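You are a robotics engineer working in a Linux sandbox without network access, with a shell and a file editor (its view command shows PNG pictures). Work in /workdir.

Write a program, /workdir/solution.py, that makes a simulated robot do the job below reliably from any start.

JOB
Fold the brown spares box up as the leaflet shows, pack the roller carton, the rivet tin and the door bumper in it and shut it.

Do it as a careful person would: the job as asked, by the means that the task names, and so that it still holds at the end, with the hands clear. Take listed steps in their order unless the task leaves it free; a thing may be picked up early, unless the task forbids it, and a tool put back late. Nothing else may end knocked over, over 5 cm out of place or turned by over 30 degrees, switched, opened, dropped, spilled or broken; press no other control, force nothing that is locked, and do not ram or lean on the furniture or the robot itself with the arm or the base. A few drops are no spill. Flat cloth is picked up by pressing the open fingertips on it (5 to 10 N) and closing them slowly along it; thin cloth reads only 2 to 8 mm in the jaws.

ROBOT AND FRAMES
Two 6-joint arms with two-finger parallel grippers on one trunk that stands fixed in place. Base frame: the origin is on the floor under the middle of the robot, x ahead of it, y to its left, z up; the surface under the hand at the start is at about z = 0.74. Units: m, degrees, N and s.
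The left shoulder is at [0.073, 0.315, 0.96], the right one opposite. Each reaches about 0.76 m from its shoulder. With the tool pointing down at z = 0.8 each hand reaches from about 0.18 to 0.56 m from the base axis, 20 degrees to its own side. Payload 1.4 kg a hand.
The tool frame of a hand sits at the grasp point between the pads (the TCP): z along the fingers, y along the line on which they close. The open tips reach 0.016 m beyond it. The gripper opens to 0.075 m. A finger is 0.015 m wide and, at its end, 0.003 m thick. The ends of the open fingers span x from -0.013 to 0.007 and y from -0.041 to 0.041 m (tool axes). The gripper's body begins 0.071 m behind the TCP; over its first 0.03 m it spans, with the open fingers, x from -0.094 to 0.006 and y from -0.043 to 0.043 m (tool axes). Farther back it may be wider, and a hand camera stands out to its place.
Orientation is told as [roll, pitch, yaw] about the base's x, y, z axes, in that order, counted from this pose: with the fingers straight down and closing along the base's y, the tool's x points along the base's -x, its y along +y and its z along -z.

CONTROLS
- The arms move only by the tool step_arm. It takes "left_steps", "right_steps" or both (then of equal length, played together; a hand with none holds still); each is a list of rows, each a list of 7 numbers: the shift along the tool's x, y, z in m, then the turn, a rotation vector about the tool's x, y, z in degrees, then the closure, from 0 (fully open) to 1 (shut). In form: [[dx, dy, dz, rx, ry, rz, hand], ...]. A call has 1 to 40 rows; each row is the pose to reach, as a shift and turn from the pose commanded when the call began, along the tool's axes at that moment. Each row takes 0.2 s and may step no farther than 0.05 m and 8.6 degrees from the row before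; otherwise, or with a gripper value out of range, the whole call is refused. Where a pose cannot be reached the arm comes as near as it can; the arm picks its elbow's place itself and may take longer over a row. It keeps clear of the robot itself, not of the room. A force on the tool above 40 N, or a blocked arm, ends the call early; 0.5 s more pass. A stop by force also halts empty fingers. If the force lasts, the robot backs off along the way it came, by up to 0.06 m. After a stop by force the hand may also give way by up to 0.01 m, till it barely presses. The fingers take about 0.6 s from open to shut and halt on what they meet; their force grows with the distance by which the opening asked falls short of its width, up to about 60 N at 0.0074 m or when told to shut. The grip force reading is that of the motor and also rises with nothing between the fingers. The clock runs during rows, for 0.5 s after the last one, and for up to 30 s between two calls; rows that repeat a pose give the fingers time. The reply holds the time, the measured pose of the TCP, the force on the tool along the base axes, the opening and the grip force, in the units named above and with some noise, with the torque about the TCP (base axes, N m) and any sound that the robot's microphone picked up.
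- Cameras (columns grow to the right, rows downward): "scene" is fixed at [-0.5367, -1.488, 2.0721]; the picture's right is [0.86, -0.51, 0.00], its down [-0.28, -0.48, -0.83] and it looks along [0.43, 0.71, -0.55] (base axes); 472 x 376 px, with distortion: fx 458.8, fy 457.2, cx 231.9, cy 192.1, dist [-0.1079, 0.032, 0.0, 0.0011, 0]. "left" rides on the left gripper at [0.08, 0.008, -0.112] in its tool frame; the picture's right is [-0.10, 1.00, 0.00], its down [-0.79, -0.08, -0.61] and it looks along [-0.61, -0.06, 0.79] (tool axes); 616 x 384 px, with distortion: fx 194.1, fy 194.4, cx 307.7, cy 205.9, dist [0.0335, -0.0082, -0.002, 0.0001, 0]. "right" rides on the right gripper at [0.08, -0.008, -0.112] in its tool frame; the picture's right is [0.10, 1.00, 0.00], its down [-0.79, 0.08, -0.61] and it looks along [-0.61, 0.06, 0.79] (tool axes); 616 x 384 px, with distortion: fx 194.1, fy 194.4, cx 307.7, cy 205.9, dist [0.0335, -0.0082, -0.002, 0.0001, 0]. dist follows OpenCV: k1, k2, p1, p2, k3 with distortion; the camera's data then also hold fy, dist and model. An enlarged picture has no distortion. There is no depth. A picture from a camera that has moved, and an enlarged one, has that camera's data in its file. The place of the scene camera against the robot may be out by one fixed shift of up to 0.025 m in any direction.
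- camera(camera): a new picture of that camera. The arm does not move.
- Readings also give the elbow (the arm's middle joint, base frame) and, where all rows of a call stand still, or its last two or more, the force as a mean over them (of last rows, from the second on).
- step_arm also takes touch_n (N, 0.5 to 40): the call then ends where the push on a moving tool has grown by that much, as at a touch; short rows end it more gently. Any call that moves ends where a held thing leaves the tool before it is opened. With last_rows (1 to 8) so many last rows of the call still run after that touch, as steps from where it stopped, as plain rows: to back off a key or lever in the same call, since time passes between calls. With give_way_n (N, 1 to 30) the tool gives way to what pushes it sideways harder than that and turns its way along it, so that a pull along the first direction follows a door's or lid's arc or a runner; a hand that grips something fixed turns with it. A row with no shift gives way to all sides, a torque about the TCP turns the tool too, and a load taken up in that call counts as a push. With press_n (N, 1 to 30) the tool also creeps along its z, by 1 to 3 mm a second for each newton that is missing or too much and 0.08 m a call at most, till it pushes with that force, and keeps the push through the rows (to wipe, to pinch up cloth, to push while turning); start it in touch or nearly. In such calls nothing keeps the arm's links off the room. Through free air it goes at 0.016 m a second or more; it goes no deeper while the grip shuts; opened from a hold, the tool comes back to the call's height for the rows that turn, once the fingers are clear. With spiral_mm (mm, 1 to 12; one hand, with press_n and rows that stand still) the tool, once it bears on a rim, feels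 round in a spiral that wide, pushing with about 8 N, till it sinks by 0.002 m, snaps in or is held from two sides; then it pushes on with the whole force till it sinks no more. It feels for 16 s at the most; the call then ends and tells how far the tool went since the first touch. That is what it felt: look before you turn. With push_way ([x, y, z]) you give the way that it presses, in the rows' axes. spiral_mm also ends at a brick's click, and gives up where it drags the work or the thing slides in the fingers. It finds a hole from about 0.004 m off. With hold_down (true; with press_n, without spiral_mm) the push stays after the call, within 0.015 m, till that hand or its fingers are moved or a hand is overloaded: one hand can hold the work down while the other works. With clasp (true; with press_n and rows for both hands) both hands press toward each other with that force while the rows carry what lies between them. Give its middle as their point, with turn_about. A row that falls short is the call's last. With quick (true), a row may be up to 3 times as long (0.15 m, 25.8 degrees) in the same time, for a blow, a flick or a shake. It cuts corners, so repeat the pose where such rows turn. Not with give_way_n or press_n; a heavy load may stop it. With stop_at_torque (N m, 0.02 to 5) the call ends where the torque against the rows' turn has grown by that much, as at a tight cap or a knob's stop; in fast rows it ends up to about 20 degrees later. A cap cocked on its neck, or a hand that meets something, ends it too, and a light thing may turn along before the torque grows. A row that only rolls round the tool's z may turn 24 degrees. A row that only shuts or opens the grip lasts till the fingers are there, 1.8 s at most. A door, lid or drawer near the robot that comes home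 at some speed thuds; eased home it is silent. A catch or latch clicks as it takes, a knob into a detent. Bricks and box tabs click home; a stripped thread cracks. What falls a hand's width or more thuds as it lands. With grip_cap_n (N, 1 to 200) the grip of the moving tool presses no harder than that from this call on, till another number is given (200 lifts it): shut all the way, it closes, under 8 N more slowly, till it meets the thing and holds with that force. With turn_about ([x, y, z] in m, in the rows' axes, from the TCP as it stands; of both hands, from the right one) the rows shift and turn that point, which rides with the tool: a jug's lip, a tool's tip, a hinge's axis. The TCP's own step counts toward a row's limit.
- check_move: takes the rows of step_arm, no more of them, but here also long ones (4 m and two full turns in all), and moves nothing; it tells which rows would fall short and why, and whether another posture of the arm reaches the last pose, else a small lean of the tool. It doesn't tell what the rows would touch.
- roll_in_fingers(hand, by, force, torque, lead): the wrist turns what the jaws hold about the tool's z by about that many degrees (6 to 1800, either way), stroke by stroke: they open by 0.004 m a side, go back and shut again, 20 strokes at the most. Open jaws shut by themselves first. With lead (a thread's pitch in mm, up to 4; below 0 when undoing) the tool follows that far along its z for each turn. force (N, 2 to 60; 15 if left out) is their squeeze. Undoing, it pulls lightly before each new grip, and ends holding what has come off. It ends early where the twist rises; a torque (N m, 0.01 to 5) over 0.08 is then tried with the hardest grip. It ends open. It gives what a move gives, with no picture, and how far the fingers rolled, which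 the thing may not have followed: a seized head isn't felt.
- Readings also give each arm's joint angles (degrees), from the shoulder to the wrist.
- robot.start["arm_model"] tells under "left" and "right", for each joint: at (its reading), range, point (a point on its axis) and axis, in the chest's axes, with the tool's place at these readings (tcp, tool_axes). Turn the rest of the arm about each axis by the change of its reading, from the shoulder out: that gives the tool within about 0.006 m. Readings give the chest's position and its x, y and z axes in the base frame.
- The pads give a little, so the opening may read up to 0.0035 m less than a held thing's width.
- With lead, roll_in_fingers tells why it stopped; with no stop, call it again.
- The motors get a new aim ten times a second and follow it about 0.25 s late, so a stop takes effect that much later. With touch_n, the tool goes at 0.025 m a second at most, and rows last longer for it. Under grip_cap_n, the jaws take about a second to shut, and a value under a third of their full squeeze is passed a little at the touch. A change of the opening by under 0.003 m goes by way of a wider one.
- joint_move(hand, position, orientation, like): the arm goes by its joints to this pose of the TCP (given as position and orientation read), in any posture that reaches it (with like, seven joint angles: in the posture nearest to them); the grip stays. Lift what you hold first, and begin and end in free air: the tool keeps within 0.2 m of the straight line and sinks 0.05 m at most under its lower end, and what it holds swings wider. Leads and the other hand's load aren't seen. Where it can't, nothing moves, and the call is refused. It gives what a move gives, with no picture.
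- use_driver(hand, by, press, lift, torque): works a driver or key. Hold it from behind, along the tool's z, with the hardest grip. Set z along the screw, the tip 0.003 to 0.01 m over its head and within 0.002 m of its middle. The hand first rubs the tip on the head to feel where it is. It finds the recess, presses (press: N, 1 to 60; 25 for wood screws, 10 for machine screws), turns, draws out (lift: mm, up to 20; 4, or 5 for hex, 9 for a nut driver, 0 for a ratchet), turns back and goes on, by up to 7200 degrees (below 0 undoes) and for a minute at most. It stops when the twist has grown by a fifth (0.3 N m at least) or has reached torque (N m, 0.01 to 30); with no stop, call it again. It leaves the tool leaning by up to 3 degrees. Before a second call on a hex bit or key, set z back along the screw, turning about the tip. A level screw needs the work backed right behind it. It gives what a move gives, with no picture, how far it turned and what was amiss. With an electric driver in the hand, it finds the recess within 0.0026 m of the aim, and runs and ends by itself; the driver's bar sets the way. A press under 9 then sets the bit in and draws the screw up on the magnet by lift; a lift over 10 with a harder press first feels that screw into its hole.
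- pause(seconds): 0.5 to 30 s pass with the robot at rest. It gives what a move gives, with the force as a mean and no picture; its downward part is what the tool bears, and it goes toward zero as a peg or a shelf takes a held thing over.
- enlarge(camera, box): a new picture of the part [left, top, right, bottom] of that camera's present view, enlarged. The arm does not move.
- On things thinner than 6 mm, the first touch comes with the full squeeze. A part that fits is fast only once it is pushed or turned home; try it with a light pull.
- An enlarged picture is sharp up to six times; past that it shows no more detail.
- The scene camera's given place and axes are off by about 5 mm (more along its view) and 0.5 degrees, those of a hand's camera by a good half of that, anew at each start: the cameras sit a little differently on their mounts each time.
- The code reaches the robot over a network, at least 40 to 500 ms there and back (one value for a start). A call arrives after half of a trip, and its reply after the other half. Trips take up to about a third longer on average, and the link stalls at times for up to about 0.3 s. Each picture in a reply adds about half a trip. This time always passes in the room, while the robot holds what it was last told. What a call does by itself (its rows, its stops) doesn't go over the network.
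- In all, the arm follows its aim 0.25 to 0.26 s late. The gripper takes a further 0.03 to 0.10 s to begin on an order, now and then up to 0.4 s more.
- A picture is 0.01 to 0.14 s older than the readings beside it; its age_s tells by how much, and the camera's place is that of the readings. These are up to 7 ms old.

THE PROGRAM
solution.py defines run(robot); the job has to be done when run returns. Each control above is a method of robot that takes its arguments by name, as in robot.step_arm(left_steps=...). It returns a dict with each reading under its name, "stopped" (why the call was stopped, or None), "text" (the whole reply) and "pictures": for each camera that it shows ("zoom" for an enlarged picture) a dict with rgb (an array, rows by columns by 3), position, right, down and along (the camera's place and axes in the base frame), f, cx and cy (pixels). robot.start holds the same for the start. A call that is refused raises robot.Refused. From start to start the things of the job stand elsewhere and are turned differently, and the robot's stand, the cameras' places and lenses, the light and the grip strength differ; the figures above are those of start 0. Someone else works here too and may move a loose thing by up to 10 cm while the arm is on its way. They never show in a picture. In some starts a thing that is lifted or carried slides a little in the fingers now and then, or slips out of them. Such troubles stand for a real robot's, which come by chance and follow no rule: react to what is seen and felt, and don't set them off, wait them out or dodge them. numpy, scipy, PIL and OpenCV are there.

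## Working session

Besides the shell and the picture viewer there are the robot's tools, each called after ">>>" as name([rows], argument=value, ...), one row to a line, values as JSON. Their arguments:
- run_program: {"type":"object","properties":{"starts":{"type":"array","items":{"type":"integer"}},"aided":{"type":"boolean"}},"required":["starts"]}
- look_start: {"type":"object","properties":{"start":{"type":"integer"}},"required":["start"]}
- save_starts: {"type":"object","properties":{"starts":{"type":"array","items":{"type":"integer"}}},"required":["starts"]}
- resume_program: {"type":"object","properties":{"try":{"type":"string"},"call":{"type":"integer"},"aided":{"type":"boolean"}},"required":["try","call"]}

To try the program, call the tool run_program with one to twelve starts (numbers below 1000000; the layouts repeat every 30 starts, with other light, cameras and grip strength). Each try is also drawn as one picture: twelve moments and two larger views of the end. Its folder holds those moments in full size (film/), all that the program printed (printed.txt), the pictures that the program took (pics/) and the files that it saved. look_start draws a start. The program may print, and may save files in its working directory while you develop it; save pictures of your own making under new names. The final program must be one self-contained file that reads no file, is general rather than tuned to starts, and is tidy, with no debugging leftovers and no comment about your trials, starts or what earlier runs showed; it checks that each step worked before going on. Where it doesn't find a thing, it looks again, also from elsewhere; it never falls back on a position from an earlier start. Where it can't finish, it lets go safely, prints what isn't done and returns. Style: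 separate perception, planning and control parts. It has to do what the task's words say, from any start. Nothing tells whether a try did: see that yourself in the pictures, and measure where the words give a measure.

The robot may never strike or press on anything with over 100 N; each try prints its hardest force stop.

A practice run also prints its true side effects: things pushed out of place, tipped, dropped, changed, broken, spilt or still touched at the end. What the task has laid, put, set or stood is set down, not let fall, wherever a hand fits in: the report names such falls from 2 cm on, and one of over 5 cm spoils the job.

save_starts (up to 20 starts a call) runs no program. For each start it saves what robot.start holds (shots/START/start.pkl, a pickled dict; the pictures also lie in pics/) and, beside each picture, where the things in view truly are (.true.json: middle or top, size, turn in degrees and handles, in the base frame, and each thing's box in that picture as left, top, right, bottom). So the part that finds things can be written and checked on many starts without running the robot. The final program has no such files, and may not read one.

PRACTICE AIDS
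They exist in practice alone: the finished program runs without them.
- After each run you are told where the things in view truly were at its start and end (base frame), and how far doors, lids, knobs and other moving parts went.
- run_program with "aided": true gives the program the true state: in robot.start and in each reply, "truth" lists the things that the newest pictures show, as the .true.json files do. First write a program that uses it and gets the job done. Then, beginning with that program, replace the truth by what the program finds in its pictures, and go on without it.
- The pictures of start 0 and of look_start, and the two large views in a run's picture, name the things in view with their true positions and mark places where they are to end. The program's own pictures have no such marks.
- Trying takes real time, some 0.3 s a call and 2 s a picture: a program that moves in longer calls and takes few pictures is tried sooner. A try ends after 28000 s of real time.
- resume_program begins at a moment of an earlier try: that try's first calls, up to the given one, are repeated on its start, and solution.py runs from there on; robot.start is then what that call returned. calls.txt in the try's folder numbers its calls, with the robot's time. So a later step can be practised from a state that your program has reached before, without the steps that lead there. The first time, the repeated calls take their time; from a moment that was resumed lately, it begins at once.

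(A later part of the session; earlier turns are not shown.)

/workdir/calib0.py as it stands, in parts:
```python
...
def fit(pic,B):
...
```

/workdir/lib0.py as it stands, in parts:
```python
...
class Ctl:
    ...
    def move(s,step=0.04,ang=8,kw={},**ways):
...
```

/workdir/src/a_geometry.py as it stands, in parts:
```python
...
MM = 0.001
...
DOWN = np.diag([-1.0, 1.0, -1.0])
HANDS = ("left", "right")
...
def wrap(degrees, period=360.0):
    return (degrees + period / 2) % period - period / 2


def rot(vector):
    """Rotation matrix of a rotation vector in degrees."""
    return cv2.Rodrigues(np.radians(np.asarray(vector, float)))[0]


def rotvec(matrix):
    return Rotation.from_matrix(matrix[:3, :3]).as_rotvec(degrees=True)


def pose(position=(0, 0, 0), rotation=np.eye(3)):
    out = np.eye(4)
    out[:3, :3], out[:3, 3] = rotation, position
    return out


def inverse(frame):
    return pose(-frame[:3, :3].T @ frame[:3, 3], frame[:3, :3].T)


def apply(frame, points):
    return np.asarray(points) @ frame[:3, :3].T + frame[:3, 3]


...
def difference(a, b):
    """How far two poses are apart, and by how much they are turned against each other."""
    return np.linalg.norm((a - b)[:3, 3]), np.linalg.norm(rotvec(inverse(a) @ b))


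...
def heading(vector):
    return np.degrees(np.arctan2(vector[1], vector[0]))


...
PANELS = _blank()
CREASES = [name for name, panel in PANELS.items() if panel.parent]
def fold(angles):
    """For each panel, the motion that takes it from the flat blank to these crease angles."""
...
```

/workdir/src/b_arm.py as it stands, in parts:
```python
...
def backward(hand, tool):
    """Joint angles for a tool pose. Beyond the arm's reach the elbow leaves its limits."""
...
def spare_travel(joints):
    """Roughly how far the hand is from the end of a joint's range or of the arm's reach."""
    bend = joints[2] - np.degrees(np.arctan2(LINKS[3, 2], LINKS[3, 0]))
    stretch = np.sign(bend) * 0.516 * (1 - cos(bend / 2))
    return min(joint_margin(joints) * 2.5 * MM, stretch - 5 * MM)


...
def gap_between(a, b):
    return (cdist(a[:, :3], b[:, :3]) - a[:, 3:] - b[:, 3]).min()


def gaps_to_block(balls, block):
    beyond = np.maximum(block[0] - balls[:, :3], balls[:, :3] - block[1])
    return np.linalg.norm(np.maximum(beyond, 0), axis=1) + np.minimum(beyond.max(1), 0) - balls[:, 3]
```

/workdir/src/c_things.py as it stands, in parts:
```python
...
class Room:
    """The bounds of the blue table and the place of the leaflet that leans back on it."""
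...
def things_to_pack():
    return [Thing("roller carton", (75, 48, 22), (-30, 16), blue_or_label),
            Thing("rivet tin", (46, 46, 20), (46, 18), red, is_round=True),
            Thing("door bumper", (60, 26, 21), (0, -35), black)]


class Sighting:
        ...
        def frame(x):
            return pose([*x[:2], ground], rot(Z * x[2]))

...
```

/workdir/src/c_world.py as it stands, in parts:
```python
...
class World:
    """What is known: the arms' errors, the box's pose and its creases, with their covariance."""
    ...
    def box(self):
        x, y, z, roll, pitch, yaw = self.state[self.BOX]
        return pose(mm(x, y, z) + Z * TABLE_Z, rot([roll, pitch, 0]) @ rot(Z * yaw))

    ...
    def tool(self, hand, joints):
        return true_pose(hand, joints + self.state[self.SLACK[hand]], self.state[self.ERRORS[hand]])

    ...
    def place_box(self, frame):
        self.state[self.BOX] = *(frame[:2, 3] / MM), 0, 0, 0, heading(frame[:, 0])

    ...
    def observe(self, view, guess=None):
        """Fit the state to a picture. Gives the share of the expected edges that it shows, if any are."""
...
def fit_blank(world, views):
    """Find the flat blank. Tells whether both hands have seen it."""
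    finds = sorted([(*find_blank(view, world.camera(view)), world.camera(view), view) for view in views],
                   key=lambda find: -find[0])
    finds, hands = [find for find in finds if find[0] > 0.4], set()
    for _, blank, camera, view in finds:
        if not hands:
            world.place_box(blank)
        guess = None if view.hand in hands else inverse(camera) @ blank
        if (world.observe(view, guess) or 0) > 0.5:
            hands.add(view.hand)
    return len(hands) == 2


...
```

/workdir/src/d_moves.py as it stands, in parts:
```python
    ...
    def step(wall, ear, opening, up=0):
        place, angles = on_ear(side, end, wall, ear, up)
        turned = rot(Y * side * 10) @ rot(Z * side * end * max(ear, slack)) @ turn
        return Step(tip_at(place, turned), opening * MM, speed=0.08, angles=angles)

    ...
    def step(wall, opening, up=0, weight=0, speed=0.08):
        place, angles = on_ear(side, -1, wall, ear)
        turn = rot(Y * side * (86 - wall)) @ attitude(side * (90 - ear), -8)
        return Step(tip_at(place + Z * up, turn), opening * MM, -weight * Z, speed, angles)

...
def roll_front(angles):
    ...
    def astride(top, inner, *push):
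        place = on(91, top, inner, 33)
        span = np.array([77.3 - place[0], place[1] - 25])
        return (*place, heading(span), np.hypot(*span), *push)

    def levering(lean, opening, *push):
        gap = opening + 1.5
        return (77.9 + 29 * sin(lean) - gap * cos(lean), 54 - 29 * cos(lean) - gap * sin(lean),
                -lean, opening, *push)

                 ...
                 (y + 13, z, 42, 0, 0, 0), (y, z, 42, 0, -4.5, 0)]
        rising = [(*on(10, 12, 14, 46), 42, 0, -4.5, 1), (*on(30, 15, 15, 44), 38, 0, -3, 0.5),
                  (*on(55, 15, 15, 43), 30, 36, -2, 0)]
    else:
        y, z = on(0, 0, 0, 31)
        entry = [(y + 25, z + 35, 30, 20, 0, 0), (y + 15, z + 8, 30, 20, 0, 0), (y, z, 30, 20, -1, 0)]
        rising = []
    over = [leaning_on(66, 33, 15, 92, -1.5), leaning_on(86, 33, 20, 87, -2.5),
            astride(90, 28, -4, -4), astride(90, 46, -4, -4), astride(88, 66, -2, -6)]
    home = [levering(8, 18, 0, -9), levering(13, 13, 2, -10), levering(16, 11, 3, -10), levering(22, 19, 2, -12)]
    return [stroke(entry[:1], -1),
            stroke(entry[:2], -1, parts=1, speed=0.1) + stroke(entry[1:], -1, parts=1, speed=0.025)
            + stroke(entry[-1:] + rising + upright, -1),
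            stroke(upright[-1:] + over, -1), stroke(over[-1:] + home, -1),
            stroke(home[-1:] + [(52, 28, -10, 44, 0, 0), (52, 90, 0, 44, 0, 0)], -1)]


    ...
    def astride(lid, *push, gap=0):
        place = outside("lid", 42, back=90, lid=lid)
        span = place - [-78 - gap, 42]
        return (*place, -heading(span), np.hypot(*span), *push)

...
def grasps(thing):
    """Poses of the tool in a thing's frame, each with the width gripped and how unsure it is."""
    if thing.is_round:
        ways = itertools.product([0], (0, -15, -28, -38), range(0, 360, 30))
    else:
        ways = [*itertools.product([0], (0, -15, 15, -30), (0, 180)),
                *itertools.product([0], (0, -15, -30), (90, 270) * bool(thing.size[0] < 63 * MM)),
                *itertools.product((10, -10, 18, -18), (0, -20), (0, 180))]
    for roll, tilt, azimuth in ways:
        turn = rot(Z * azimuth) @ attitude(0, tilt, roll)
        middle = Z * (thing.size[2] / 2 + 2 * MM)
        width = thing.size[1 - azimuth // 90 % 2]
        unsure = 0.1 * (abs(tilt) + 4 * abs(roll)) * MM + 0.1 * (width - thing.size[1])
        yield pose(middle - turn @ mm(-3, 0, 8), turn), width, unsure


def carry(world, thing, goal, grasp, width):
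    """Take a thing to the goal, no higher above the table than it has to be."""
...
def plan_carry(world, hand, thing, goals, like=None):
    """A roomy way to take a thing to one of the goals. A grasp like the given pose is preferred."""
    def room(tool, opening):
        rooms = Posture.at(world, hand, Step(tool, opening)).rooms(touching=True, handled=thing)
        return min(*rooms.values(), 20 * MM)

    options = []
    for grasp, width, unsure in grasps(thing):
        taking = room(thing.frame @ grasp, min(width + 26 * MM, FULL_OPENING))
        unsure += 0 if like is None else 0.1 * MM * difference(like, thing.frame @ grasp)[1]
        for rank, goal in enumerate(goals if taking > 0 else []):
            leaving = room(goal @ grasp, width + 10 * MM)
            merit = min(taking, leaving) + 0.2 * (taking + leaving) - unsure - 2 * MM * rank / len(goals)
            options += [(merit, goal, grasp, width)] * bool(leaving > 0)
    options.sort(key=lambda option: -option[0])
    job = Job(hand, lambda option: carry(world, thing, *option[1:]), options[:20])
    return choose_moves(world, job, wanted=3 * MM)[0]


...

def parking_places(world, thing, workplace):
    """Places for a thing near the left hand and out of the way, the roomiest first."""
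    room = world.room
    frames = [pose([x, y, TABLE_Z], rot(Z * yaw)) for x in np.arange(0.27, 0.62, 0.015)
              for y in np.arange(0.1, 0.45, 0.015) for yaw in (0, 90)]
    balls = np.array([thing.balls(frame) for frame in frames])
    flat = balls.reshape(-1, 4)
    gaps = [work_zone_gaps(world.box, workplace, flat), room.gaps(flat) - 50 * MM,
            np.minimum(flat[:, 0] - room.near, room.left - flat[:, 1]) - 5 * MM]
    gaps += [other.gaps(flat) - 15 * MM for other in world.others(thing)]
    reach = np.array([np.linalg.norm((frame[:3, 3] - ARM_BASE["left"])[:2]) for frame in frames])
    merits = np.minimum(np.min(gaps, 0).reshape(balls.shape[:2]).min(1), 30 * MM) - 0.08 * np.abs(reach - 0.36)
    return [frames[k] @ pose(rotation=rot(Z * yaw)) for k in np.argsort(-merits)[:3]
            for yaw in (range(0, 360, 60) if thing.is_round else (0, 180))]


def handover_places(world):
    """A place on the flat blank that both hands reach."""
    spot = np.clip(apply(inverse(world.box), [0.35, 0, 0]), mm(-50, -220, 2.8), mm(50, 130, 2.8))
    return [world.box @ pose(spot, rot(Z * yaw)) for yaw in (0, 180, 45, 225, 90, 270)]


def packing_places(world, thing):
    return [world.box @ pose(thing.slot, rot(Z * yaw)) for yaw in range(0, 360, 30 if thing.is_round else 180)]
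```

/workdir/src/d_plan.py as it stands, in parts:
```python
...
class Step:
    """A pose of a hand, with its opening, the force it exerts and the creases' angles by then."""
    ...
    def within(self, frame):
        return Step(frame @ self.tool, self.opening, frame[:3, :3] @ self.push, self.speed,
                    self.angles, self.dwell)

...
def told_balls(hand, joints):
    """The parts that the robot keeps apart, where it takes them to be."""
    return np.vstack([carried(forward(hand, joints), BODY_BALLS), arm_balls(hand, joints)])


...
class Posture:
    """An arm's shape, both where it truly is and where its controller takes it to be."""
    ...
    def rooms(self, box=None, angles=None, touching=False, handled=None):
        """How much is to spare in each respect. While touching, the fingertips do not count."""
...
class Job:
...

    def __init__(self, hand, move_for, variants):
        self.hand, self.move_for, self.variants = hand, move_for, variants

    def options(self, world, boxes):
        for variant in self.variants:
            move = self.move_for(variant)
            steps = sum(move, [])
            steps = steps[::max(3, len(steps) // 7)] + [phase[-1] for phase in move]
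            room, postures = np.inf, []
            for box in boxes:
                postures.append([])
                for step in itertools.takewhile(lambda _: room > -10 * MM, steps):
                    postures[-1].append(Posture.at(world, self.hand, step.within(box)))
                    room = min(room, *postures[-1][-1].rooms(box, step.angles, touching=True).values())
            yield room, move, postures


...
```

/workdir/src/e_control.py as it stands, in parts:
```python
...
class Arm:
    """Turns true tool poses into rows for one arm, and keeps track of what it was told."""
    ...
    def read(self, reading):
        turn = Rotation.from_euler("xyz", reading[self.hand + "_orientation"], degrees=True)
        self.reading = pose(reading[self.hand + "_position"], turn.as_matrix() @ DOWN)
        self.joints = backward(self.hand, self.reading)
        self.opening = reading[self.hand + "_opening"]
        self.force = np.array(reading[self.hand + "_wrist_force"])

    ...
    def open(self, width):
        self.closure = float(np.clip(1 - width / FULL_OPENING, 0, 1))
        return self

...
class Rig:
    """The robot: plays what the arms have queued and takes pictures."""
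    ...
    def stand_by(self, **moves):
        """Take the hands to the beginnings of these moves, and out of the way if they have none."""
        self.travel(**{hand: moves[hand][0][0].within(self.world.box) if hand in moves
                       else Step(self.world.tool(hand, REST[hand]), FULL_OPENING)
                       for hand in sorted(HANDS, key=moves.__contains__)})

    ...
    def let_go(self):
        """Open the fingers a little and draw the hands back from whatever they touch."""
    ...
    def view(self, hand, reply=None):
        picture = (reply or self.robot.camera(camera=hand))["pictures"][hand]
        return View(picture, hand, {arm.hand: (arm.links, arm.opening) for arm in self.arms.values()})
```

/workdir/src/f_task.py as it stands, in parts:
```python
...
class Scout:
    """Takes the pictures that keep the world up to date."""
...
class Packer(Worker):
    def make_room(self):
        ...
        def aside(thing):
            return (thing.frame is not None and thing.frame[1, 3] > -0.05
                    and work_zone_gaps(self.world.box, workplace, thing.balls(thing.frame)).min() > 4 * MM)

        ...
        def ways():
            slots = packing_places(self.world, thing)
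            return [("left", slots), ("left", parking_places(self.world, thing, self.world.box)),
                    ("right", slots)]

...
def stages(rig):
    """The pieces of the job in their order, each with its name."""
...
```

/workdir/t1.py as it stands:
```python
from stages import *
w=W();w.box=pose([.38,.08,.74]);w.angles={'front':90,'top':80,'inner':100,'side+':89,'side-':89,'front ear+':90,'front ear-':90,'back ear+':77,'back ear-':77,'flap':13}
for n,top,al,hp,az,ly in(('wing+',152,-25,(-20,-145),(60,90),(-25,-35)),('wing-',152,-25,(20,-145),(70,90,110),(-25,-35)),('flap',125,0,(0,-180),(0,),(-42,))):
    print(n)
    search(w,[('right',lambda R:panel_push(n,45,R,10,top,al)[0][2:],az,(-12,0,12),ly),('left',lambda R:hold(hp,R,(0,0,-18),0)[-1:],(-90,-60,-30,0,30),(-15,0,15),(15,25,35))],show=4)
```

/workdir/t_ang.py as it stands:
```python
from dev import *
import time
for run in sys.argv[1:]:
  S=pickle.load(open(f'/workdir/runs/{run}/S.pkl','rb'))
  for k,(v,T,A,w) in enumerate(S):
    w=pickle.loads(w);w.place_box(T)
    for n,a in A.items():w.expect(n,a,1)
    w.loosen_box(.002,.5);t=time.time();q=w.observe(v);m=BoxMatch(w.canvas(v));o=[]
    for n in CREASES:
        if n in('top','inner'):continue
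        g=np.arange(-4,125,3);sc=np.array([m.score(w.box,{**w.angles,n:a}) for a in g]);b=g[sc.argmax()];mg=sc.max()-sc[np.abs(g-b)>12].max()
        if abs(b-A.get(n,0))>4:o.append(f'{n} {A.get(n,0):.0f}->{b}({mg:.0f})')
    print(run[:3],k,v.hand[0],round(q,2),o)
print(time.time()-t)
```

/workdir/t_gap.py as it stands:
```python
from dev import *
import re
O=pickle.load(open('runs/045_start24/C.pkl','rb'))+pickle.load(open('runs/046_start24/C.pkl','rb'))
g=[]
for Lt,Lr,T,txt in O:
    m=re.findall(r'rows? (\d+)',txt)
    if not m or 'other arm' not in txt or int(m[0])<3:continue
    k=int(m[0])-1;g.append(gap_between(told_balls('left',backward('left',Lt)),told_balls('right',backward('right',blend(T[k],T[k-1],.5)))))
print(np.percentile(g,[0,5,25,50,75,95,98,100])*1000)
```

```bash
cd /workdir && python - <<'E'
p='/workdir/src/c_world.py';s=open(p).read()
s=s.replace('''        guess = None if view.hand in hands else inverse(camera) @ blank
        if (world.observe(view, guess) or 0) > 0.5:''','''        if (world.observe(view, inverse(camera) @ blank) or 0) > 0.5:''')
open(p,'w').write(s)
E
mkdir -p old/exp && mv calib0.py calib1.py exp1.py exp_front.py lib0.py t1.py t_ang.py t_gap.py t_start.py prim.py stages.py dry.py old/exp/ && cp dev.py old/exp/
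cat > dev.py <<'E'
"""development harness: runs src/ with logging against the truth"""
import os
os.environ.setdefault('OMP_NUM_THREADS','1');os.environ.setdefault('OPENBLAS_NUM_THREADS','1')
import sys,pickle,time,traceback
sys.path[:0]=['/workdir','/workdir/src']
from f_task import *
import f_task,c_world
cv2.setNumThreads(1)
np.set_printoptions(precision=1,suppress=True,linewidth=170)
TN={'lid flap':'flap','inner wall':'inner','wall top':'top','front wall':'front','back wall':'back','lid':'lid'}
for w,t in(('left','+'),('right','-')):
    TN.update({w+' side':'side'+t,w+' lid wing':'wing'+t,w+' front ear':'front ear'+t,w+' back ear':'back ear'+t})
def true_state(truth,old=None):
    T={t['name'][17:]:t for t in truth if t['name'].startswith('brown')}
    A=dict(old or {});A.update({TN[k]:t['now'] for k,t in T.items() if k in TN});F=fold(A)
    def known(n):
        p=PANELS[n].parent
        return p=='floor' or (any(TN.get(k)==p for k in T) and known(p))
    a=[apply(F[TN[k]],PANELS[TN[k]].pivot) for k in T if k in TN and known(TN[k])];b=[T[k]['pivot'] for k in T if k in TN and known(TN[k])]
    if '' in T:a.append([0,0,0]);b.append(T['']['centre'])
    if len(a)<2:return None,A
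    a=np.array(a)[:,:2]@[1,1j];b=np.array(b)[:,:2]@[1,1j]
    w=((b-b.mean())*np.conj(a-a.mean())).sum();w/=abs(w);c=b.mean()-w*a.mean()
    return pose([c.real,c.imag,.74],rot(Z*np.degrees(np.angle(w)))),A
def log(*a): print(*a,file=open('log.txt','a'))
def ints(v): return ' '.join(str(int(round(x))) for x in v)
class Spy:
    def __init__(s,robot):
        s.robot=robot;s.start=s.last=robot.start;s.Refused=robot.Refused;s.n=s.pics=0;s.A={};s.T=None;s.things={};s.gauge=np.eye(4);s.clock=0;s.peek()
    def peek(s):
        B,s.A=true_state(s.last.get('truth',[]),s.A);s.clock=s.last.get('clock',s.clock)
        if B is not None:s.T=B
        s.things.update({t['name']:t for t in s.last.get('truth',[])})
    def mark(s,what): log(f'# {what} call {s.n} pic {s.pics} t {s.clock:.0f}')
    def err(s):
        if s.T is None:return ''
        D=inverse(s.gauge@s.T)@s.rig.world.box;return f'box {ints(s.T[:2,3]*1000)} {heading(s.T[:,0]):.0f} err {ints(D[:2,3]*1000)} {heading(D[:,0]):.1f}'
    def bad(s,names=()):
        a=s.rig.world.angles;return ' '.join(f'{n}={a[n]:.0f}/{s.A.get(n,-1):.0f}' for n in CREASES if n in names or abs(a[n]-s.A.get(n,a[n]))>5)
    def sighted(s,thing,best):
        t=s.things.get(thing.name);F=inverse(s.gauge)@best.frame
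        log(f'   {thing.name} {ints(F[:2,3]*1000)} ov {best.overlap:.2f} sh {best.shown:.2f}{"*"*(best.size is not thing.rests[0])}',t and f'err {ints((F[:2,3]-t["centre"][:2])*1000)} {0 if thing.is_round else wrap(heading(F[:,0])-t.get("yaw",0),180):.0f} z {t["centre"][2]}')
    def __getattr__(s,n):
        def f(**k):
            s.last=getattr(s.robot,n)(**k);s.n+=1;s.pics+=n=='camera';s.peek()
            if n!='camera':
                open('texts.txt','a').write(f'--- {s.n} {n} {s.last.get("stopped")}\n'+s.last['text']+'\n')
                for l in s.last['text'].splitlines():
                    if any(w in l for w in('click','thud','heard','sound')):log('  <<',l[:120],'>>')
            return s.last
        return f
def instrument(spy):
    rig=spy.rig;w=rig.world;observe=World.observe;fit=f_task.fit_box;call=Rig._call;view=Rig.view
    def view2(s,hand,reply=None):
        v=view(s,hand,reply);v.number=spy.pics
        rgb=v.rgb;v.rgb=None;pickle.dump((v,spy.T,spy.A,spy.things,spy.gauge,w),open(f'views/{v.number}{hand[0]*(not v.number)}.pkl','wb'));v.rgb=rgb
        return v
    def observe2(s,v,g=None):
        before=inverse(s.box)@s.tool(v.hand,v.joints);q=observe(s,v,g)
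        log(f'   pic {v.number} {v.hand[0]} {q or 0:.2f}/{len(s.last[1])} d {ints((inverse(s.box)@s.tool(v.hand,v.joints)-before)[:3,3]*1000)}');return q
    def fit2(world,views,creases,spread=0.):
        pickle.dump((w,[v.number for v in views],creases,spread,spy.T,spy.A,spy.gauge),open(f'views/fit{spy.pics}.pkl','wb'))
        ok=fit(world,views,creases,spread);log('  fit',ok,spy.err(),spy.bad(creases));return ok
    def call2(s,control,**k):
        r=call(s,control,**k)
        if spy.T is not None:
            B=inverse(spy.gauge@spy.T)
            print(spy.n,*[f'{h[0]} {ints(apply(B@w.tool(h,a.joints),TIP)*1000)} op {a.opening*1000:.0f} |' for h,a in s.arms.items() if h+'_steps' in k],spy.err(),'|',ints([spy.A.get(n,0) for n in CREASES]),r['stopped'] or '',file=open('trace.txt','a'))
        return r
    World.observe,f_task.fit_box,Rig._call,Rig.view=observe2,fit2,call2,view2
    f_task.print=lambda *a:(print(*a),log('!!',*a))
def go(robot,load=None,until=99,keep=None):
    os.makedirs('views',exist_ok=True);spy=Spy(robot);rig=spy.rig=Rig(spy,World(things_to_pack()));first=0
    if load:
        rig.world,rig.arms,pinched,first,state=pickle.load(open(f'/workdir/runs/{load}.pkl','rb'));spy.__dict__.update(state)
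    todo=stages(rig);folder=todo[-1][1].__self__;instrument(spy)
    if load:folder.pinched=pinched
    try:
        for k,(name,f) in list(enumerate(todo))[first:until]:
            pickle.dump((rig.world,rig.arms,folder.pinched,k,{n:spy.__dict__[n] for n in('n','pics','A','T','things','gauge')}),open(f's{k}.pkl','wb'))
            log(f'## s{k} call {spy.n} cpu {time.process_time():.0f}');f()
            if k==0:
                r=rig.world.room;log('room',ints(np.array([r.near,r.far,r.foot,r.right,r.left,*r.span])*1000))
                if spy.T is not None:spy.gauge=rig.world.box@inverse(spy.T);log('gauge',(rig.world.box-spy.T)[:3,3]*1000,rotvec(spy.gauge))
        print('finished',spy.clock,spy.bad(CREASES))
    except Trouble as t:
        f_task.print('STOPPED at',k,name,t);rig.let_go()
    with suppress(Trouble):rig.stand_by()
def load_view(run,n):
    import glob
    from PIL import Image
    v,*rest=pickle.load(open(f'/workdir/runs/{run}/views/{n}.pkl','rb'))
    f=sorted(glob.glob(f'/workdir/runs/{run}/pics/*.png'));f=[x for x in f if not os.path.basename(x).startswith('000')]
    first=min(int(os.path.basename(x)[:-4]) for x in glob.glob(f'/workdir/runs/{run}/views/[1-9]*.pkl'));last=max(int(os.path.basename(x)[:-4]) for x in glob.glob(f'/workdir/runs/{run}/views/[1-9]*.pkl'))
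    v.file=f[n-last-1];assert v.hand in v.file,v.file
    v.rgb=cv2.GaussianBlur(np.asarray(Image.open(v.file).convert('RGB'),np.float32),(0,0),.7);return v,*rest
E
cat > dry.py <<'E'
"""kinematic dry run with ideal perception: python dry.py starts..."""
from dev import *
import json,collections
RIGHT=[-463,-515,-660,-460,-560,-560,-510,-560,-660,-560,-460,-660,-615,-560,-565,-460,-612,-660,-560,-610,-560,-560,-505,-660,-512,-660,-612,-562,-665,-555]
NEAR=[2,2,2,1,2,2,1,2,2,2,0,2,0,1,0,1,1,1,2,0,2,2,2,0,2,2,0,0,0,0]
class Mock:
    class Refused(Exception):pass
    def __init__(s,n):
        s.start=pickle.load(open(f'/workdir/shots/{n}/start.pkl','rb'));s.r=dict(s.start,text='',stopped=None);s.n=s.rows=s.pics=0;s.what='start';s.worst={};s.count=collections.Counter()
        s.T={h:Arm(h,None,s.start).reading for h in HANDS};s.op={h:.075 for h in HANDS};s.min=0;s.handled=None
        T={}
        for c in ['scene','right','left']:
            for t in json.load(open(f'/workdir/shots/{n}/pics/000_{c}.true.json'))['things']: T[t['name']]=t
        s.B,_=true_state(list(T.values()));s.things={k:pose([*t['centre'][:2],.74],rot(Z*t['yaw'])) for k,t in T.items() if 'yaw' in t}
        if s.B[0,0]<0:s.B=s.B@pose(rotation=rot(Z*180)) if n!=18 else pose([.43,-.02,.74],rot(Z*-23))
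    def mark(s,what):s.what=what;s.count[what]+=1
    def step_arm(s,**k):
        s.n+=1;base=dict(s.T);hs=[h for h in HANDS if h+'_steps' in k];w=s.rig.world
        for i in range(len(k[hs[0]+'_steps'])):
            s.rows+=1
            for h in hs:
                r=k[h+'_steps'][i];s.T[h]=base[h]@pose(r[:3],rot(r[3:6]));s.op[h]=(1-r[6])*.075
            if i%2:continue
            b={h:told_balls(h,backward(h,s.T[h])) for h in HANDS}
            for key,v in[('arms',gap_between(*b.values()))]+[('plat '+h[0],gaps_to_block(b[h],PLATFORM).min()+.005) for h in hs]+[('joint '+h[0],spare_travel(backward(h,s.T[h]))+.012) for h in hs]:
                if v<s.worst.get((s.what,key),.015):s.worst[s.what,key]=v
        for h in hs:
            s.r[h+'_position']=s.T[h][:3,3];s.r[h+'_orientation']=Rotation.from_matrix(s.T[h][:3,:3]@DOWN).as_euler('xyz',degrees=True);s.r[h+'_opening']=max(s.op[h],s.min,.05*s.what.startswith('lifting'))
        return dict(s.r)
    def camera(s,**k):s.pics+=1;return s.start
def dry(n):
    m=Mock(n);w=World(things_to_pack());rig=m.rig=Rig(m,w);rng=np.random.default_rng(n)
    def fit_blank(world,views):
        world.place_box(m.B)
        for h in HANDS:world.state[world.ERRORS[h]]+=rng.normal(0,.8,17)*ERROR_SPREAD
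        return True
    def room(world,views):
        r=Room.__new__(Room);r.near=.175+.05*NEAR[n];r.foot=r.near+.36+rng.uniform(-.01,.01);r.far=r.foot+.12;r.right=RIGHT[n]*MM;r.left=r.right+.94;r.span=(r.right+.23,r.right+.7);return r
    def note(s,views,things):
        for t in things:t.frame=m.things[t.name]
        return []
    carry_=Packer.__dict__.get('_carry0',Packer._carry);Packer._carry0=carry_
    def carry2(s,hand,thing,move):
        g=inverse(thing.frame)@w.box@move[1][-1].tool;m.things[thing.name]=w.box@move[3][-1].tool@inverse(g);m.min=thing.size[1]
        if '-v' in sys.argv:print('  ',hand,thing.name,ints(thing.frame[:2,3]*1000),'->',ints(m.things[thing.name][:2,3]*1000),'tilt',np.degrees(np.arccos(-g[2,2])).round())
        carry_(s,hand,thing,move);m.min=0
    Packer._carry=carry2;Scout._note_things=note
    f_task.fit_blank=fit_blank;f_task.Room=room;f_task.fit_box=lambda *a,**k:True;f_task.find_mount=lambda v,t:(t,1);World.observe=lambda *a:1
    t0=time.time()
    try:
        for name,f in stages(rig)[:int(os.environ.get('N',99))]:
            t=time.time();f()
            if '-v' in sys.argv:print(m.what,'room',round(w.chosen[1]*1000),'cpu',round(time.time()-t),'t',m.rows//5)
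        rig.stand_by()
    except Trouble as t:print('  STOPPED',name,t)
    print(n,'cpu',round(time.time()-t0),'s',m.rows//5,'calls',m.n,'pics',m.pics,{k:v for k,v in m.count.items() if v>1},{k:round(v*1000) for k,v in m.worst.items()},flush=True)
if __name__=='__main__':
    for a in sys.argv[1:]:
        if a[0]!='-':dry(int(a))
E
timeout 500 python dry.py 24 -v 2>&1 | tail -60
```

```text
Traceback (most recent call last):
  File "/workdir/dry.py", line 59, in <module>
    if a[0]!='-':dry(int(a))
                 ~~~^^^^^^^^
  File "/workdir/dry.py", line 32, in dry
    m=Mock(n);w=World(things_to_pack());rig=m.rig=Rig(m,w);rng=np.random.default_rng(n)
  File "/workdir/dry.py", line 14, in __init__
    s.B,_=true_state(list(T.values()));s.things={k:pose([*t['centre'][:2],.74],rot(Z*t['yaw'])) for k,t in T.items() if 'yaw' in t}
                                                          ~^^^^^^^^^^
KeyError: 'centre'
```

```bash
cd /workdir && sed -i "s/for k,t in T.items() if 'yaw' in t}/for k,t in T.items() if 'yaw' in t and 'centre' in t}/" dry.py && timeout 500 python dry.py 24 -v 2>&1 | tail -60
```

```text
start room 16 cpu 2 t 38
moving the door bumper aside: no hand can take it
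moving the door bumper aside: no hand can take it
moving the door bumper aside: no hand can take it
moving the door bumper aside: no hand can take it
moving the door bumper aside: no hand can take it
moving the door bumper aside: no hand can take it
moving the door bumper aside: no hand can take it
  STOPPED clear room for folding moving the door bumper aside did not work
24 cpu 21 s 94 calls 48 pics 46 {'moving the door bumper aside': 7} {}
```

```bash
cd /workdir && cat > /tmp/t.py <<'E'
import sys;sys.path.insert(0,'/workdir')
from dev import *
w=World(things_to_pack());w.place_box(pose([.44,0,.74]));th=w.things[2];th.frame=pose([.408,-.417,.74],rot(Z*70))
for g,wd,u in list(grasps(th))[:8]:
    print({k:round(v*1000) for k,v in Posture.at(w,'right',Step(th.frame@g,.05)).rooms(touching=True,handled=th).items()},apply(g,TIP)*1000)
G=handover_places(w);g,wd,u=next(grasps(th))
for goal in G:
  mv=carry(w,th,goal,g,wd)
  print([min(Posture.at(w,'right',s.within(w.box)).rooms(touching=True).items(),key=lambda x:x[1]) for s in sum(mv,[])[::6]])
E
python /tmp/t.py | cut -c1-250
```

```text
{'joints': 89, 'platform': 195, 'table': 51, 'box': 1008, 'things': 1008, 'room': 1000} [-3.   0.   4.5]
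{'joints': 82, 'platform': 163, 'table': 51, 'box': 1008, 'things': 1008, 'room': 1000} [ 3.  -0.   4.5]
{'joints': 71, 'platform': 189, 'table': 49, 'box': 1008, 'things': 1008, 'room': 1000} [-0.8  0.   4. ]
{'joints': 64, 'platform': 168, 'table': 49, 'box': 1008, 'things': 1008, 'room': 1000} [ 0.8 -0.   4. ]
{'joints': 107, 'platform': 200, 'table': 41, 'box': 1008, 'things': 1008, 'room': 1000} [-5.   0.   5.5]
{'joints': 100, 'platform': 163, 'table': 41, 'box': 1008, 'things': 1008, 'room': 1000} [ 5.  -0.   5.5]
{'joints': 51, 'platform': 184, 'table': 45, 'box': 1008, 'things': 1008, 'room': 1000} [1.4 0.  4.1]
{'joints': 43, 'platform': 176, 'table': 45, 'box': 1008, 'things': 1008, 'room': 1000} [-1.4  0.   4.1]
[('things', np.float64(0.05462743360266648)), ('things', np.float64(0.006164705369756619)), ('table', np.float64(0.06615294019415163)), ('table', np.float64(0.06714117662827346)), ('joints', np.float64(0.05182239787287029))]
[('things', np.float64(0.05462743360266648)), ('things', np.float64(0.006164705480817446)), ('joints', np.float64(0.046019902175450725)), ('joints', np.float64(0.0005927795977351025)), ('joints', np.float64(-0.039965873775203206))]
[('things', np.float64(0.05462743360266648)), ('things', np.float64(0.006164705395761151)), ('table', np.float64(0.0661529403039941)), ('table', np.float64(0.06714117658522156)), ('joints', np.float64(0.04233305765906144))]
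[('things', np.float64(0.05462743360266648)), ('things', np.float64(0.006164705511412084)), ('joints', np.float64(-0.0021462508601787535)), ('joints', np.float64(-0.0922124885904671)), ('joints', np.float64(-0.1476149612762947))]
[('things', np.float64(0.05462743360266648)), ('things', np.float64(0.006164705422958284)), ('table', np.float64(0.06615294046454867)), ('table', np.float64(0.06714117666276087)), ('table', np.float64(0.05379999877602414))]
[('things', np.float64(0.05462743360266648)), ('things', np.float64(0.006164705321411846)), ('table', np.float64(0.06615294011383677)), ('table', np.float64(0.06714117672833586)), ('joints', np.float64(-0.025675678149301148))]
```

```bash
cd /workdir && python - <<'E'
p='src/d_plan.py';s=open(p).read()
s=s.replace('''    def __init__(self, hand, move_for, variants):
        self.hand, self.move_for, self.variants = hand, move_for, variants
''','''    def __init__(self, hand, move_for, variants, handled=None):
        self.hand, self.move_for, self.variants, self.handled = hand, move_for, variants, handled
''')
s=s.replace("room = min(room, *postures[-1][-1].rooms(box, step.angles, touching=True).values())","room = min(room, *postures[-1][-1].rooms(box, step.angles, True, self.handled).values())")
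open(p,'w').write(s)
p='src/d_moves.py';s=open(p).read()
s=s.replace("options[:20])","options[:20], thing)")
open(p,'w').write(s)
E
timeout 500 python dry.py 24 -v 2>&1 | tail -60
```

```text
start room 16 cpu 2 t 38
   right door bumper 408 -417 -> 393 3 tilt 0.0
   left door bumper 393 3 -> 360 370 tilt 0.0
moving the door bumper aside room 43 cpu 4 t 73
lifting the edge of the inner room 40 cpu 1 t 105
lifting the edge of the side- room 22 cpu 0 t 118
lifting the edge of the side+ room 15 cpu 0 t 132
folding the side+ room 17 cpu 1 t 154
folding the side- room 15 cpu 3 t 180
folding the back ear+ room 13 cpu 3 t 204
folding the back ear- room 15 cpu 1 t 225
folding the front ear+ room 16 cpu 0 t 246
folding the front ear- room 21 cpu 1 t 266
locking the front wall room 21 cpu 1 t 300
lifting the edge of the wing+ room 46 cpu 1 t 330
lifting the edge of the wing- room 37 cpu 0 t 340
lifting the edge of the flap room 45 cpu 0 t 353
folding the wing+ room 26 cpu 1 t 377
folding the wing- room 18 cpu 1 t 401
folding the flap room 31 cpu 0 t 422
raising the back wall room 31 cpu 1 t 465
   left roller carton 434 289 -> 352 93 tilt 10.0
packing the roller carton room 23 cpu 1 t 481
   left rivet tin 554 323 -> 428 94 tilt 28.0
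packing the rivet tin room 17 cpu 3 t 497
   left door bumper 360 370 -> 381 41 tilt 15.0
packing the door bumper room 11 cpu 1 t 513
shutting the lid room 11 cpu 1 t 550
24 cpu 29 s 553 calls 179 pics 102 {'moving the door bumper aside': 2, 'lifting the edge of the inner': 2, 'sliding the box': 2, 'lifting the edge of the wing+': 2, 'raising the back wall': 2} {('locking the front wall', 'arms'): -5}
```

```bash
cd /workdir && sed -i 's/unsure = 0.1 \* (abs(tilt) + 4 \* abs(roll)) \* MM + 0.1 \* (width - thing.size\[1\])/unsure = (0.2 * abs(tilt) + 1.5 * abs(roll)) * MM + 0.3 * (width - thing.size[1])/' src/d_moves.py && sed -i "s/if v<s.worst.get((s.what,key),.015):s.worst\[s.what,key\]=v/if v<s.worst.get((s.what,key),.015):s.worst[s.what,key]=v;'-w' in sys.argv and print(s.n,i,key,round(v*1000),[ints(apply(inverse(w.box)@s.T[h],TIP)*1000) for h in HANDS])/" dry.py && timeout 500 python dry.py 24 -w 2>&1 | tail -12; grep -A12 "def front3" old/exp/stages.py | head -0; cat runs/040_start24/printed.txt | cut -c1-200 | tail -12;  cat runs/043_start24/printed.txt | cut -c1-200
```

```text
94 26 arms 14 ['-9 57 46', '46 -69 29']
96 16 arms 11 ['-8 44 9', '-56 -74 2']
96 18 arms 0 ['-8 51 3', '-57 -76 2']
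97 0 arms -5 ['-9 55 0', '-55 -74 13']
24 cpu 28 s 556 calls 179 pics 102 {'moving the door bumper aside': 2, 'lifting the edge of the inner': 2, 'sliding the box': 2, 'lifting the edge of the wing+': 2, 'raising the back wall': 2} {('locking the front wall', 'arms'): -5}
  File "solution.py", line 6, in run
    front3(lab)
    ~~~~~~^^^^^
  File "/workdir/stages.py", line 78, in front3
    lab.run(L,two_tips([a,b]));L.wait(10*(a==b));R.brace(L,14);lab.go(np.round(b[:4]),L,n,TIP-Y*b[3]*MM/2)
                                                               ~~~~~~^^^^^^^^^^^^^^^^^^^^^^^^^^^^^^^^^^^^^
  File "/workdir/dev.py", line 104, in go
    s.rig.play(**o);s.peek()
    ~~~~~~~~~~^^^^^
  File "/workdir/src/e_control.py", line 140, in play
    raise Trouble(f"a move was cut short ({reply['stopped'] or short[0]})")
d_plan.Trouble: a move was cut short (stopped in row 4 (left hand): the held thing left the tool; the commanded pose is now the measured one)
[36. 56. 15. 58.] tip [ 0.1 36.2 50.2] f [-0. -1. -2.] op 58 [90.5, 73.2, 26.1, 90.0, 90.0, 88.4, 89.6] box [ 0. -0.] 0
[37. 43. 20. 53.] tip [-0.4 31.7 41. ] f [-0. -1. -3.] op 56 [90.5, 84.6, 23.6, 90.7, 90.0, 89.0, 89.7] box [ 1. -1.] 0
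   resumed after stopped in row 4 (left hand): the held thing left the tool; the commanded pose is now the measured one
[39. 39. 20. 42.] tip [-0.5 39.7 35.2] f [-0. -3. -2.] op 42 [89.8, 96.1, 24.7, 89.6, 89.6, 89.9, 90.0] box [ 2. -5.] -2
   resumed after stopped in row 4 (left hand): the held thing left the tool; the commanded pose is now the measured one
[45. 31. 10. 33.] tip [-0.4 46.9 30.6] f [-0. -3. -2.] op 33 [90.2, 98.0, 35.8, 89.7, 89.7, 90.0, 90.6] box [  2. -13.] -5
   resumed after stopped in row 4 (left hand): the held thing left the tool; the commanded pose is now the measured one
[53. 25. -1. 24.] tip [-0.7 55.1 24.5] f [-0. -2. -5.] op 24 [90.4, 97.9, 55.2, 90.0, 90.0, 90.0, 90.9] box [  2. -13.] -5
   resumed after stopped in row 4 (left hand): the held thing left the tool; the commanded pose is now the measured one
away tip [-0.6 54.8 24.5] f [-0. -2. -5.] op 24 [90.5, 97.8, 55.5, 90.0, 90.0, 90.0, 90.9] box [  2. -13.] -5
saved half at call 99
[63. 23. -8. 18.] tip [-1.4 59.6 20.5] f [ 1.  2. -6.] op 22 [90.5, 87.7, 73.8, 90.0, 90.0, 89.2, 89.2] box [ 2. -8.] 0
    lean 4.0
[ 70.  22. -13.  13.] tip [-1.7 64.  25.2] f [ 1.  5. -8.] op 18 [90.5, 75.3, 93.0, 91.5, 91.5, 88.6, 88.6] box [ 2. -9.] 0
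    lean 7.0
[ 74.  23. -16.  11.] tip [-1.3 69.5 25.1] f [ 1.  6. -8.] op 13 [90.5, 68.8, 108.4, 90.8, 90.8, 88.5, 88.5] box [  3. -10.] -1
    lean 11.0
  << heard: click, click >>
[ 70.  19. -23.  19.] tip [-5.4 72.4 15.8] f [ 1.  3. -6.] op 21 [90.5, 80.7, 99.7, 90.0, 90.0, 88.9, 88.9] box [4. 3.] -1
    lean 22.0
Traceback (most recent call last):
  File "solution.py", line 6, in run
    front4(lab)
    ~~~~~~^^^^^
  File "/workdir/stages.py", line 90, in front4
    lab.run(L,two_tips([a,b]));lab.go(np.round(b[:4]),L,n,TIP-Y*b[3]*MM/2);print('    lean',rotvec(inverse(lab.T)@L.tool@pose(rotation=DOWN))[0].round())
    ~~~~~~~^^^^^^^^^^^^^^^^^^^
  File "/workdir/dev.py", line 97, in run
    def run(s,a,steps): return a.follow([t.within(s.B) for t in steps])
                               ~~~~~~~~^^^^^^^^^^^^^^^^^^^^^^^^^^^^^^^^
  File "/workdir/src/e_control.py", line 94, in follow
    self.open(step.opening).line(step.tool, step.speed, step.push)
    ~~~~~~~~~~~~~~~~~~~~~~~~~~~~^^^^^^^^^^^^^^^^^^^^^^^^^^^^^^^^^^
  File "/workdir/src/e_control.py", line 81, in line
    self._add(self.world.joints_for(self.hand, blend(start, tool, (i + 1) / count)))
    ~~~~~~~~~^^^^^^^^^^^^^^^^^^^^^^^^^^^^^^^^^^^^^^^^^^^^^^^^^^^^^^^^^^^^^^^^^^^^^^^
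  File "/workdir/src/e_control.py", line 59, in _add
    raise Trouble(f"the {self.hand} arm cannot reach that far")
d_plan.Trouble: the left arm cannot reach that far
```

```bash
cd /workdir && python - <<'E'
p='src/d_moves.py';s=open(p).read()
s=s.replace('''            astride(90, 28, -4, -4), astride(90, 46, -4, -4), astride(88, 66, -2, -6)]
    home = [levering(8, 18, 0, -9), levering(13, 13, 2, -10), levering(16, 11, 3, -10), levering(22, 19, 2, -12)]
''','''            astride(90, 28, -3.5, -4), astride(90, 44, -3, -5), astride(90, 48, -2, -6)]
    home = [astride(88, 66, -2, -7), levering(8, 18, 0, -9), levering(13, 13, 2, -10),
            levering(16, 11, 3, -10), levering(22, 19, 2, -12)]
''')
open(p,'w').write(s)
E
cat > solution.py <<'E'
import sys
sys.path.insert(0,'/workdir')
from dev import go
def run(robot): go(robot)
E
(timeout 500 python dry.py 24 2 11 23 > /tmp/a.txt 2>&1 &  timeout 500 python dry.py 17 28 22 5 > /tmp/b.txt 2>&1; wait); cat /tmp/a.txt /tmp/b.txt | uniq -c | sed 's/lifting the edge of the/lift/g; s/moving the//g' | cut -c1-420
```

```text
      1 24 cpu 40 s 557 calls 179 pics 102 {' door bumper aside': 2, 'lift inner': 2, 'sliding the box': 2, 'lift wing+': 2, 'raising the back wall': 2} {('locking the front wall', 'arms'): 14}
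      7 packing the rivet tin: no hand can take it
      1   STOPPED pack the rivet tin packing the rivet tin did not work
      1 2 cpu 45 s 556 calls 190 pics 124 {' door bumper aside': 2, 'lift inner': 2, 'sliding the box': 2, 'lift wing+': 2, 'raising the back wall': 2, 'packing the rivet tin': 7} {('folding the flap', 'arms'): 13}
      1 11 cpu 42 s 592 calls 185 pics 106 {' door bumper aside': 2, 'lift inner': 2, 'sliding the box': 2, 'lift wing+': 2, 'raising the back wall': 2} {('locking the front wall', 'arms'): 10, ('sliding the box', 'arms'): 13, ('shutting the lid', 'arms'): 13}
      1 23 cpu 33 s 570 calls 180 pics 104 {' door bumper aside': 2, 'lift inner': 2, 'sliding the box': 2, 'lift wing+': 2, 'raising the back wall': 2} {('folding the side-', 'plat l'): 7, ('locking the front wall', 'arms'): 12}
      1 17 cpu 33 s 584 calls 184 pics 106 {' door bumper aside': 2, 'lift inner': 2, 'sliding the box': 2, 'lift wing+': 2, 'raising the back wall': 2} {('folding the wing-', 'arms'): 12}
      7  door bumper aside: no hand can take it
      1   STOPPED clear room for folding  door bumper aside did not work
      1 28 cpu 15 s 124 calls 58 pics 50 {' door bumper aside': 7} {}
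      1 22 cpu 25 s 569 calls 180 pics 102 {' door bumper aside': 2, 'lift inner': 2, 'sliding the box': 2, 'lift wing+': 2, 'raising the back wall': 2} {}
      1 5 cpu 26 s 557 calls 175 pics 102 {' door bumper aside': 2, 'lift inner': 2, 'sliding the box': 2, 'lift wing+': 2, 'raising the back wall': 2} {('folding the wing-', 'arms'): 10, ('folding the flap', 'arms'): 13}
```

```bash
cd /workdir && cat > /tmp/t.py <<'E'
import sys;sys.path.insert(0,'/workdir')
from dry import *
orig=Packer._move
def mv(s,thing,ways):
    try:orig(s,thing,ways)
    except Trouble:
        w=s.world;print(thing.name,thing.frame[:3,3]*1000,[(t.name,ints(t.frame[:2,3]*1000)) for t in w.things],vars(w.room))
        f=lambda h,T,o:min([(round(v*1000),k) for k,v in Posture.at(w,h,Step(T,o)).rooms(touching=True,handled=thing).items()])
        for h,G in ways():
            print(h,[ints(g[:2,3]*1000) for g in G[:3]],sorted([(f(h,thing.frame@g,min(.075,wd+.026)),max(f(h,x@g,wd+.01) for x in G)) for g,wd,u in grasps(thing)])[::-1][:4])
        raise SystemExit
Packer._move=mv
dry(int(sys.argv[1]))
E
python /tmp/t.py 28 & python /tmp/t.py 2; wait
```

```text
door bumper [ 532. -436.  740.] [('roller carton', '525 190'), ('rivet tin', '285 220'), ('door bumper', '532 -436')] {'near': 0.175, 'foot': 0.5344990136029247, 'far': 0.6544990136029247, 'right': -0.665, 'left': 0.2749999999999999, 'span': (-0.43500000000000005, 0.03499999999999992)}
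left ['450 220', '450 220', '420 250'] [((-2902, 'joints'), (27, 'room')), ((-3245, 'joints'), (17, 'room')), ((-3567, 'joints'), (36, 'room')), ((-3583, 'joints'), (41, 'table'))]
right ['350 0', '350 0', '350 0'] [((-5, 'room'), (48, 'table')), ((-12, 'room'), (42, 'table')), ((-14, 'room'), (46, 'table')), ((-14, 'room'), (44, 'table'))]
rivet tin [665.  37. 740.] [('roller carton', '352 92'), ('rivet tin', '665 37'), ('door bumper', '420 250')] {'near': 0.275, 'foot': 0.6331308479535107, 'far': 0.7531308479535107, 'right': -0.66, 'left': 0.2799999999999999, 'span': (-0.43000000000000005, 0.039999999999999925)}
left ['428 94', '428 94', '428 94'] [((-74, 'joints'), (6, 'box')), ((-154, 'joints'), (6, 'box')), ((-384, 'joints'), (6, 'box')), ((-623, 'joints'), (15, 'things'))]
left ['615 220', '615 220', '615 220'] [((-74, 'joints'), (27, 'things')), ((-154, 'joints'), (35, 'things')), ((-384, 'joints'), (35, 'things')), ((-623, 'joints'), (45, 'table'))]
right ['428 94', '428 94', '428 94'] [((-498, 'joints'), (0, 'box')), ((-499, 'joints'), (0, 'box')), ((-927, 'joints'), (0, 'box')), ((-951, 'joints'), (0, 'box'))]
```

```bash
cd /workdir && python - <<'E'
p='src/d_moves.py';s=open(p).read()
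s=s.replace("(0, -15, -28, -38), range(0, 360, 30))","(0, -15, -28, -38, -45), range(0, 360, 15))")
a=s.index("    options = []\n    for grasp, width, unsure");b=s.index("    options.sort(")
s=s[:a]+'''    takings, options = [], []
    for grasp, width, unsure in grasps(thing):
        taking = room(thing.frame @ grasp, min(width + 26 * MM, FULL_OPENING))
        unsure += 0 if like is None else 0.1 * MM * difference(like, thing.frame @ grasp)[1]
        takings += [(taking - unsure, grasp, width)] * bool(taking > 0)
    for merit, grasp, width in sorted(takings, key=lambda option: -option[0])[:16]:
        for rank, goal in enumerate(goals):
            leaving = room(goal @ grasp, width + 10 * MM)
            options += [(merit + leaving - 2 * MM * rank / len(goals), goal, grasp, width)] * bool(leaving > 0)
'''+s[b:]
s=s.replace("range(0, 360, 30 if thing.is_round else 180)","range(0, 360, 15 if thing.is_round else 180)")
s=s.replace("- 0.08 * np.abs(reach - 0.36)","- 0.6 * (reach - 0.36) ** 2 - (reach > 0.53)")
s=s.replace("    reach = np.array([np.linalg.norm((frame[:3, 3] - ARM_BASE[\"left\"])[:2]) for frame in frames])","    reach = np.array([from_left_arm(frame) for frame in frames])")
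s=s.replace('''def parking_places(''','''def from_left_arm(frame):
    return np.linalg.norm(frame[:2, 3] - ARM_BASE["left"][:2])


def parking_places(''')
open(p,'w').write(s)
p='src/f_task.py';s=open(p).read()
s=s.replace("thing.frame[1, 3] > -0.05","from_left_arm(thing.frame) < 0.55")
open(p,'w').write(s)
p='dry.py';s=open(p).read()
s=s.replace("r.span=(r.right+.23,r.right+.7)","r.span=r.right+SPAN[n]*MM+np.array([0,.44])")
s=s.replace("NEAR=[","SPAN=[238,248,157,178,326,230,247,217,300,322,292,230,228,233,227,202,212,222,227,299,265,225,230,353,222,230,234,263,267,233]\nNEAR=[")
s=s.replace("{k:v for k,v in m.count.items() if v>1}","{k[-16:]:v for k,v in m.count.items() if v>2}")
s=s.replace("{k:round(v*1000) for k,v in m.worst.items()}","{k[0][-10:]+':'+k[1]:round(v*1000) for k,v in m.worst.items()}")
open(p,'w').write(s)
E
nohup python dry.py $(seq 0 29) > /tmp/dry.txt 2>&1 &
```

```text
(no output)
```

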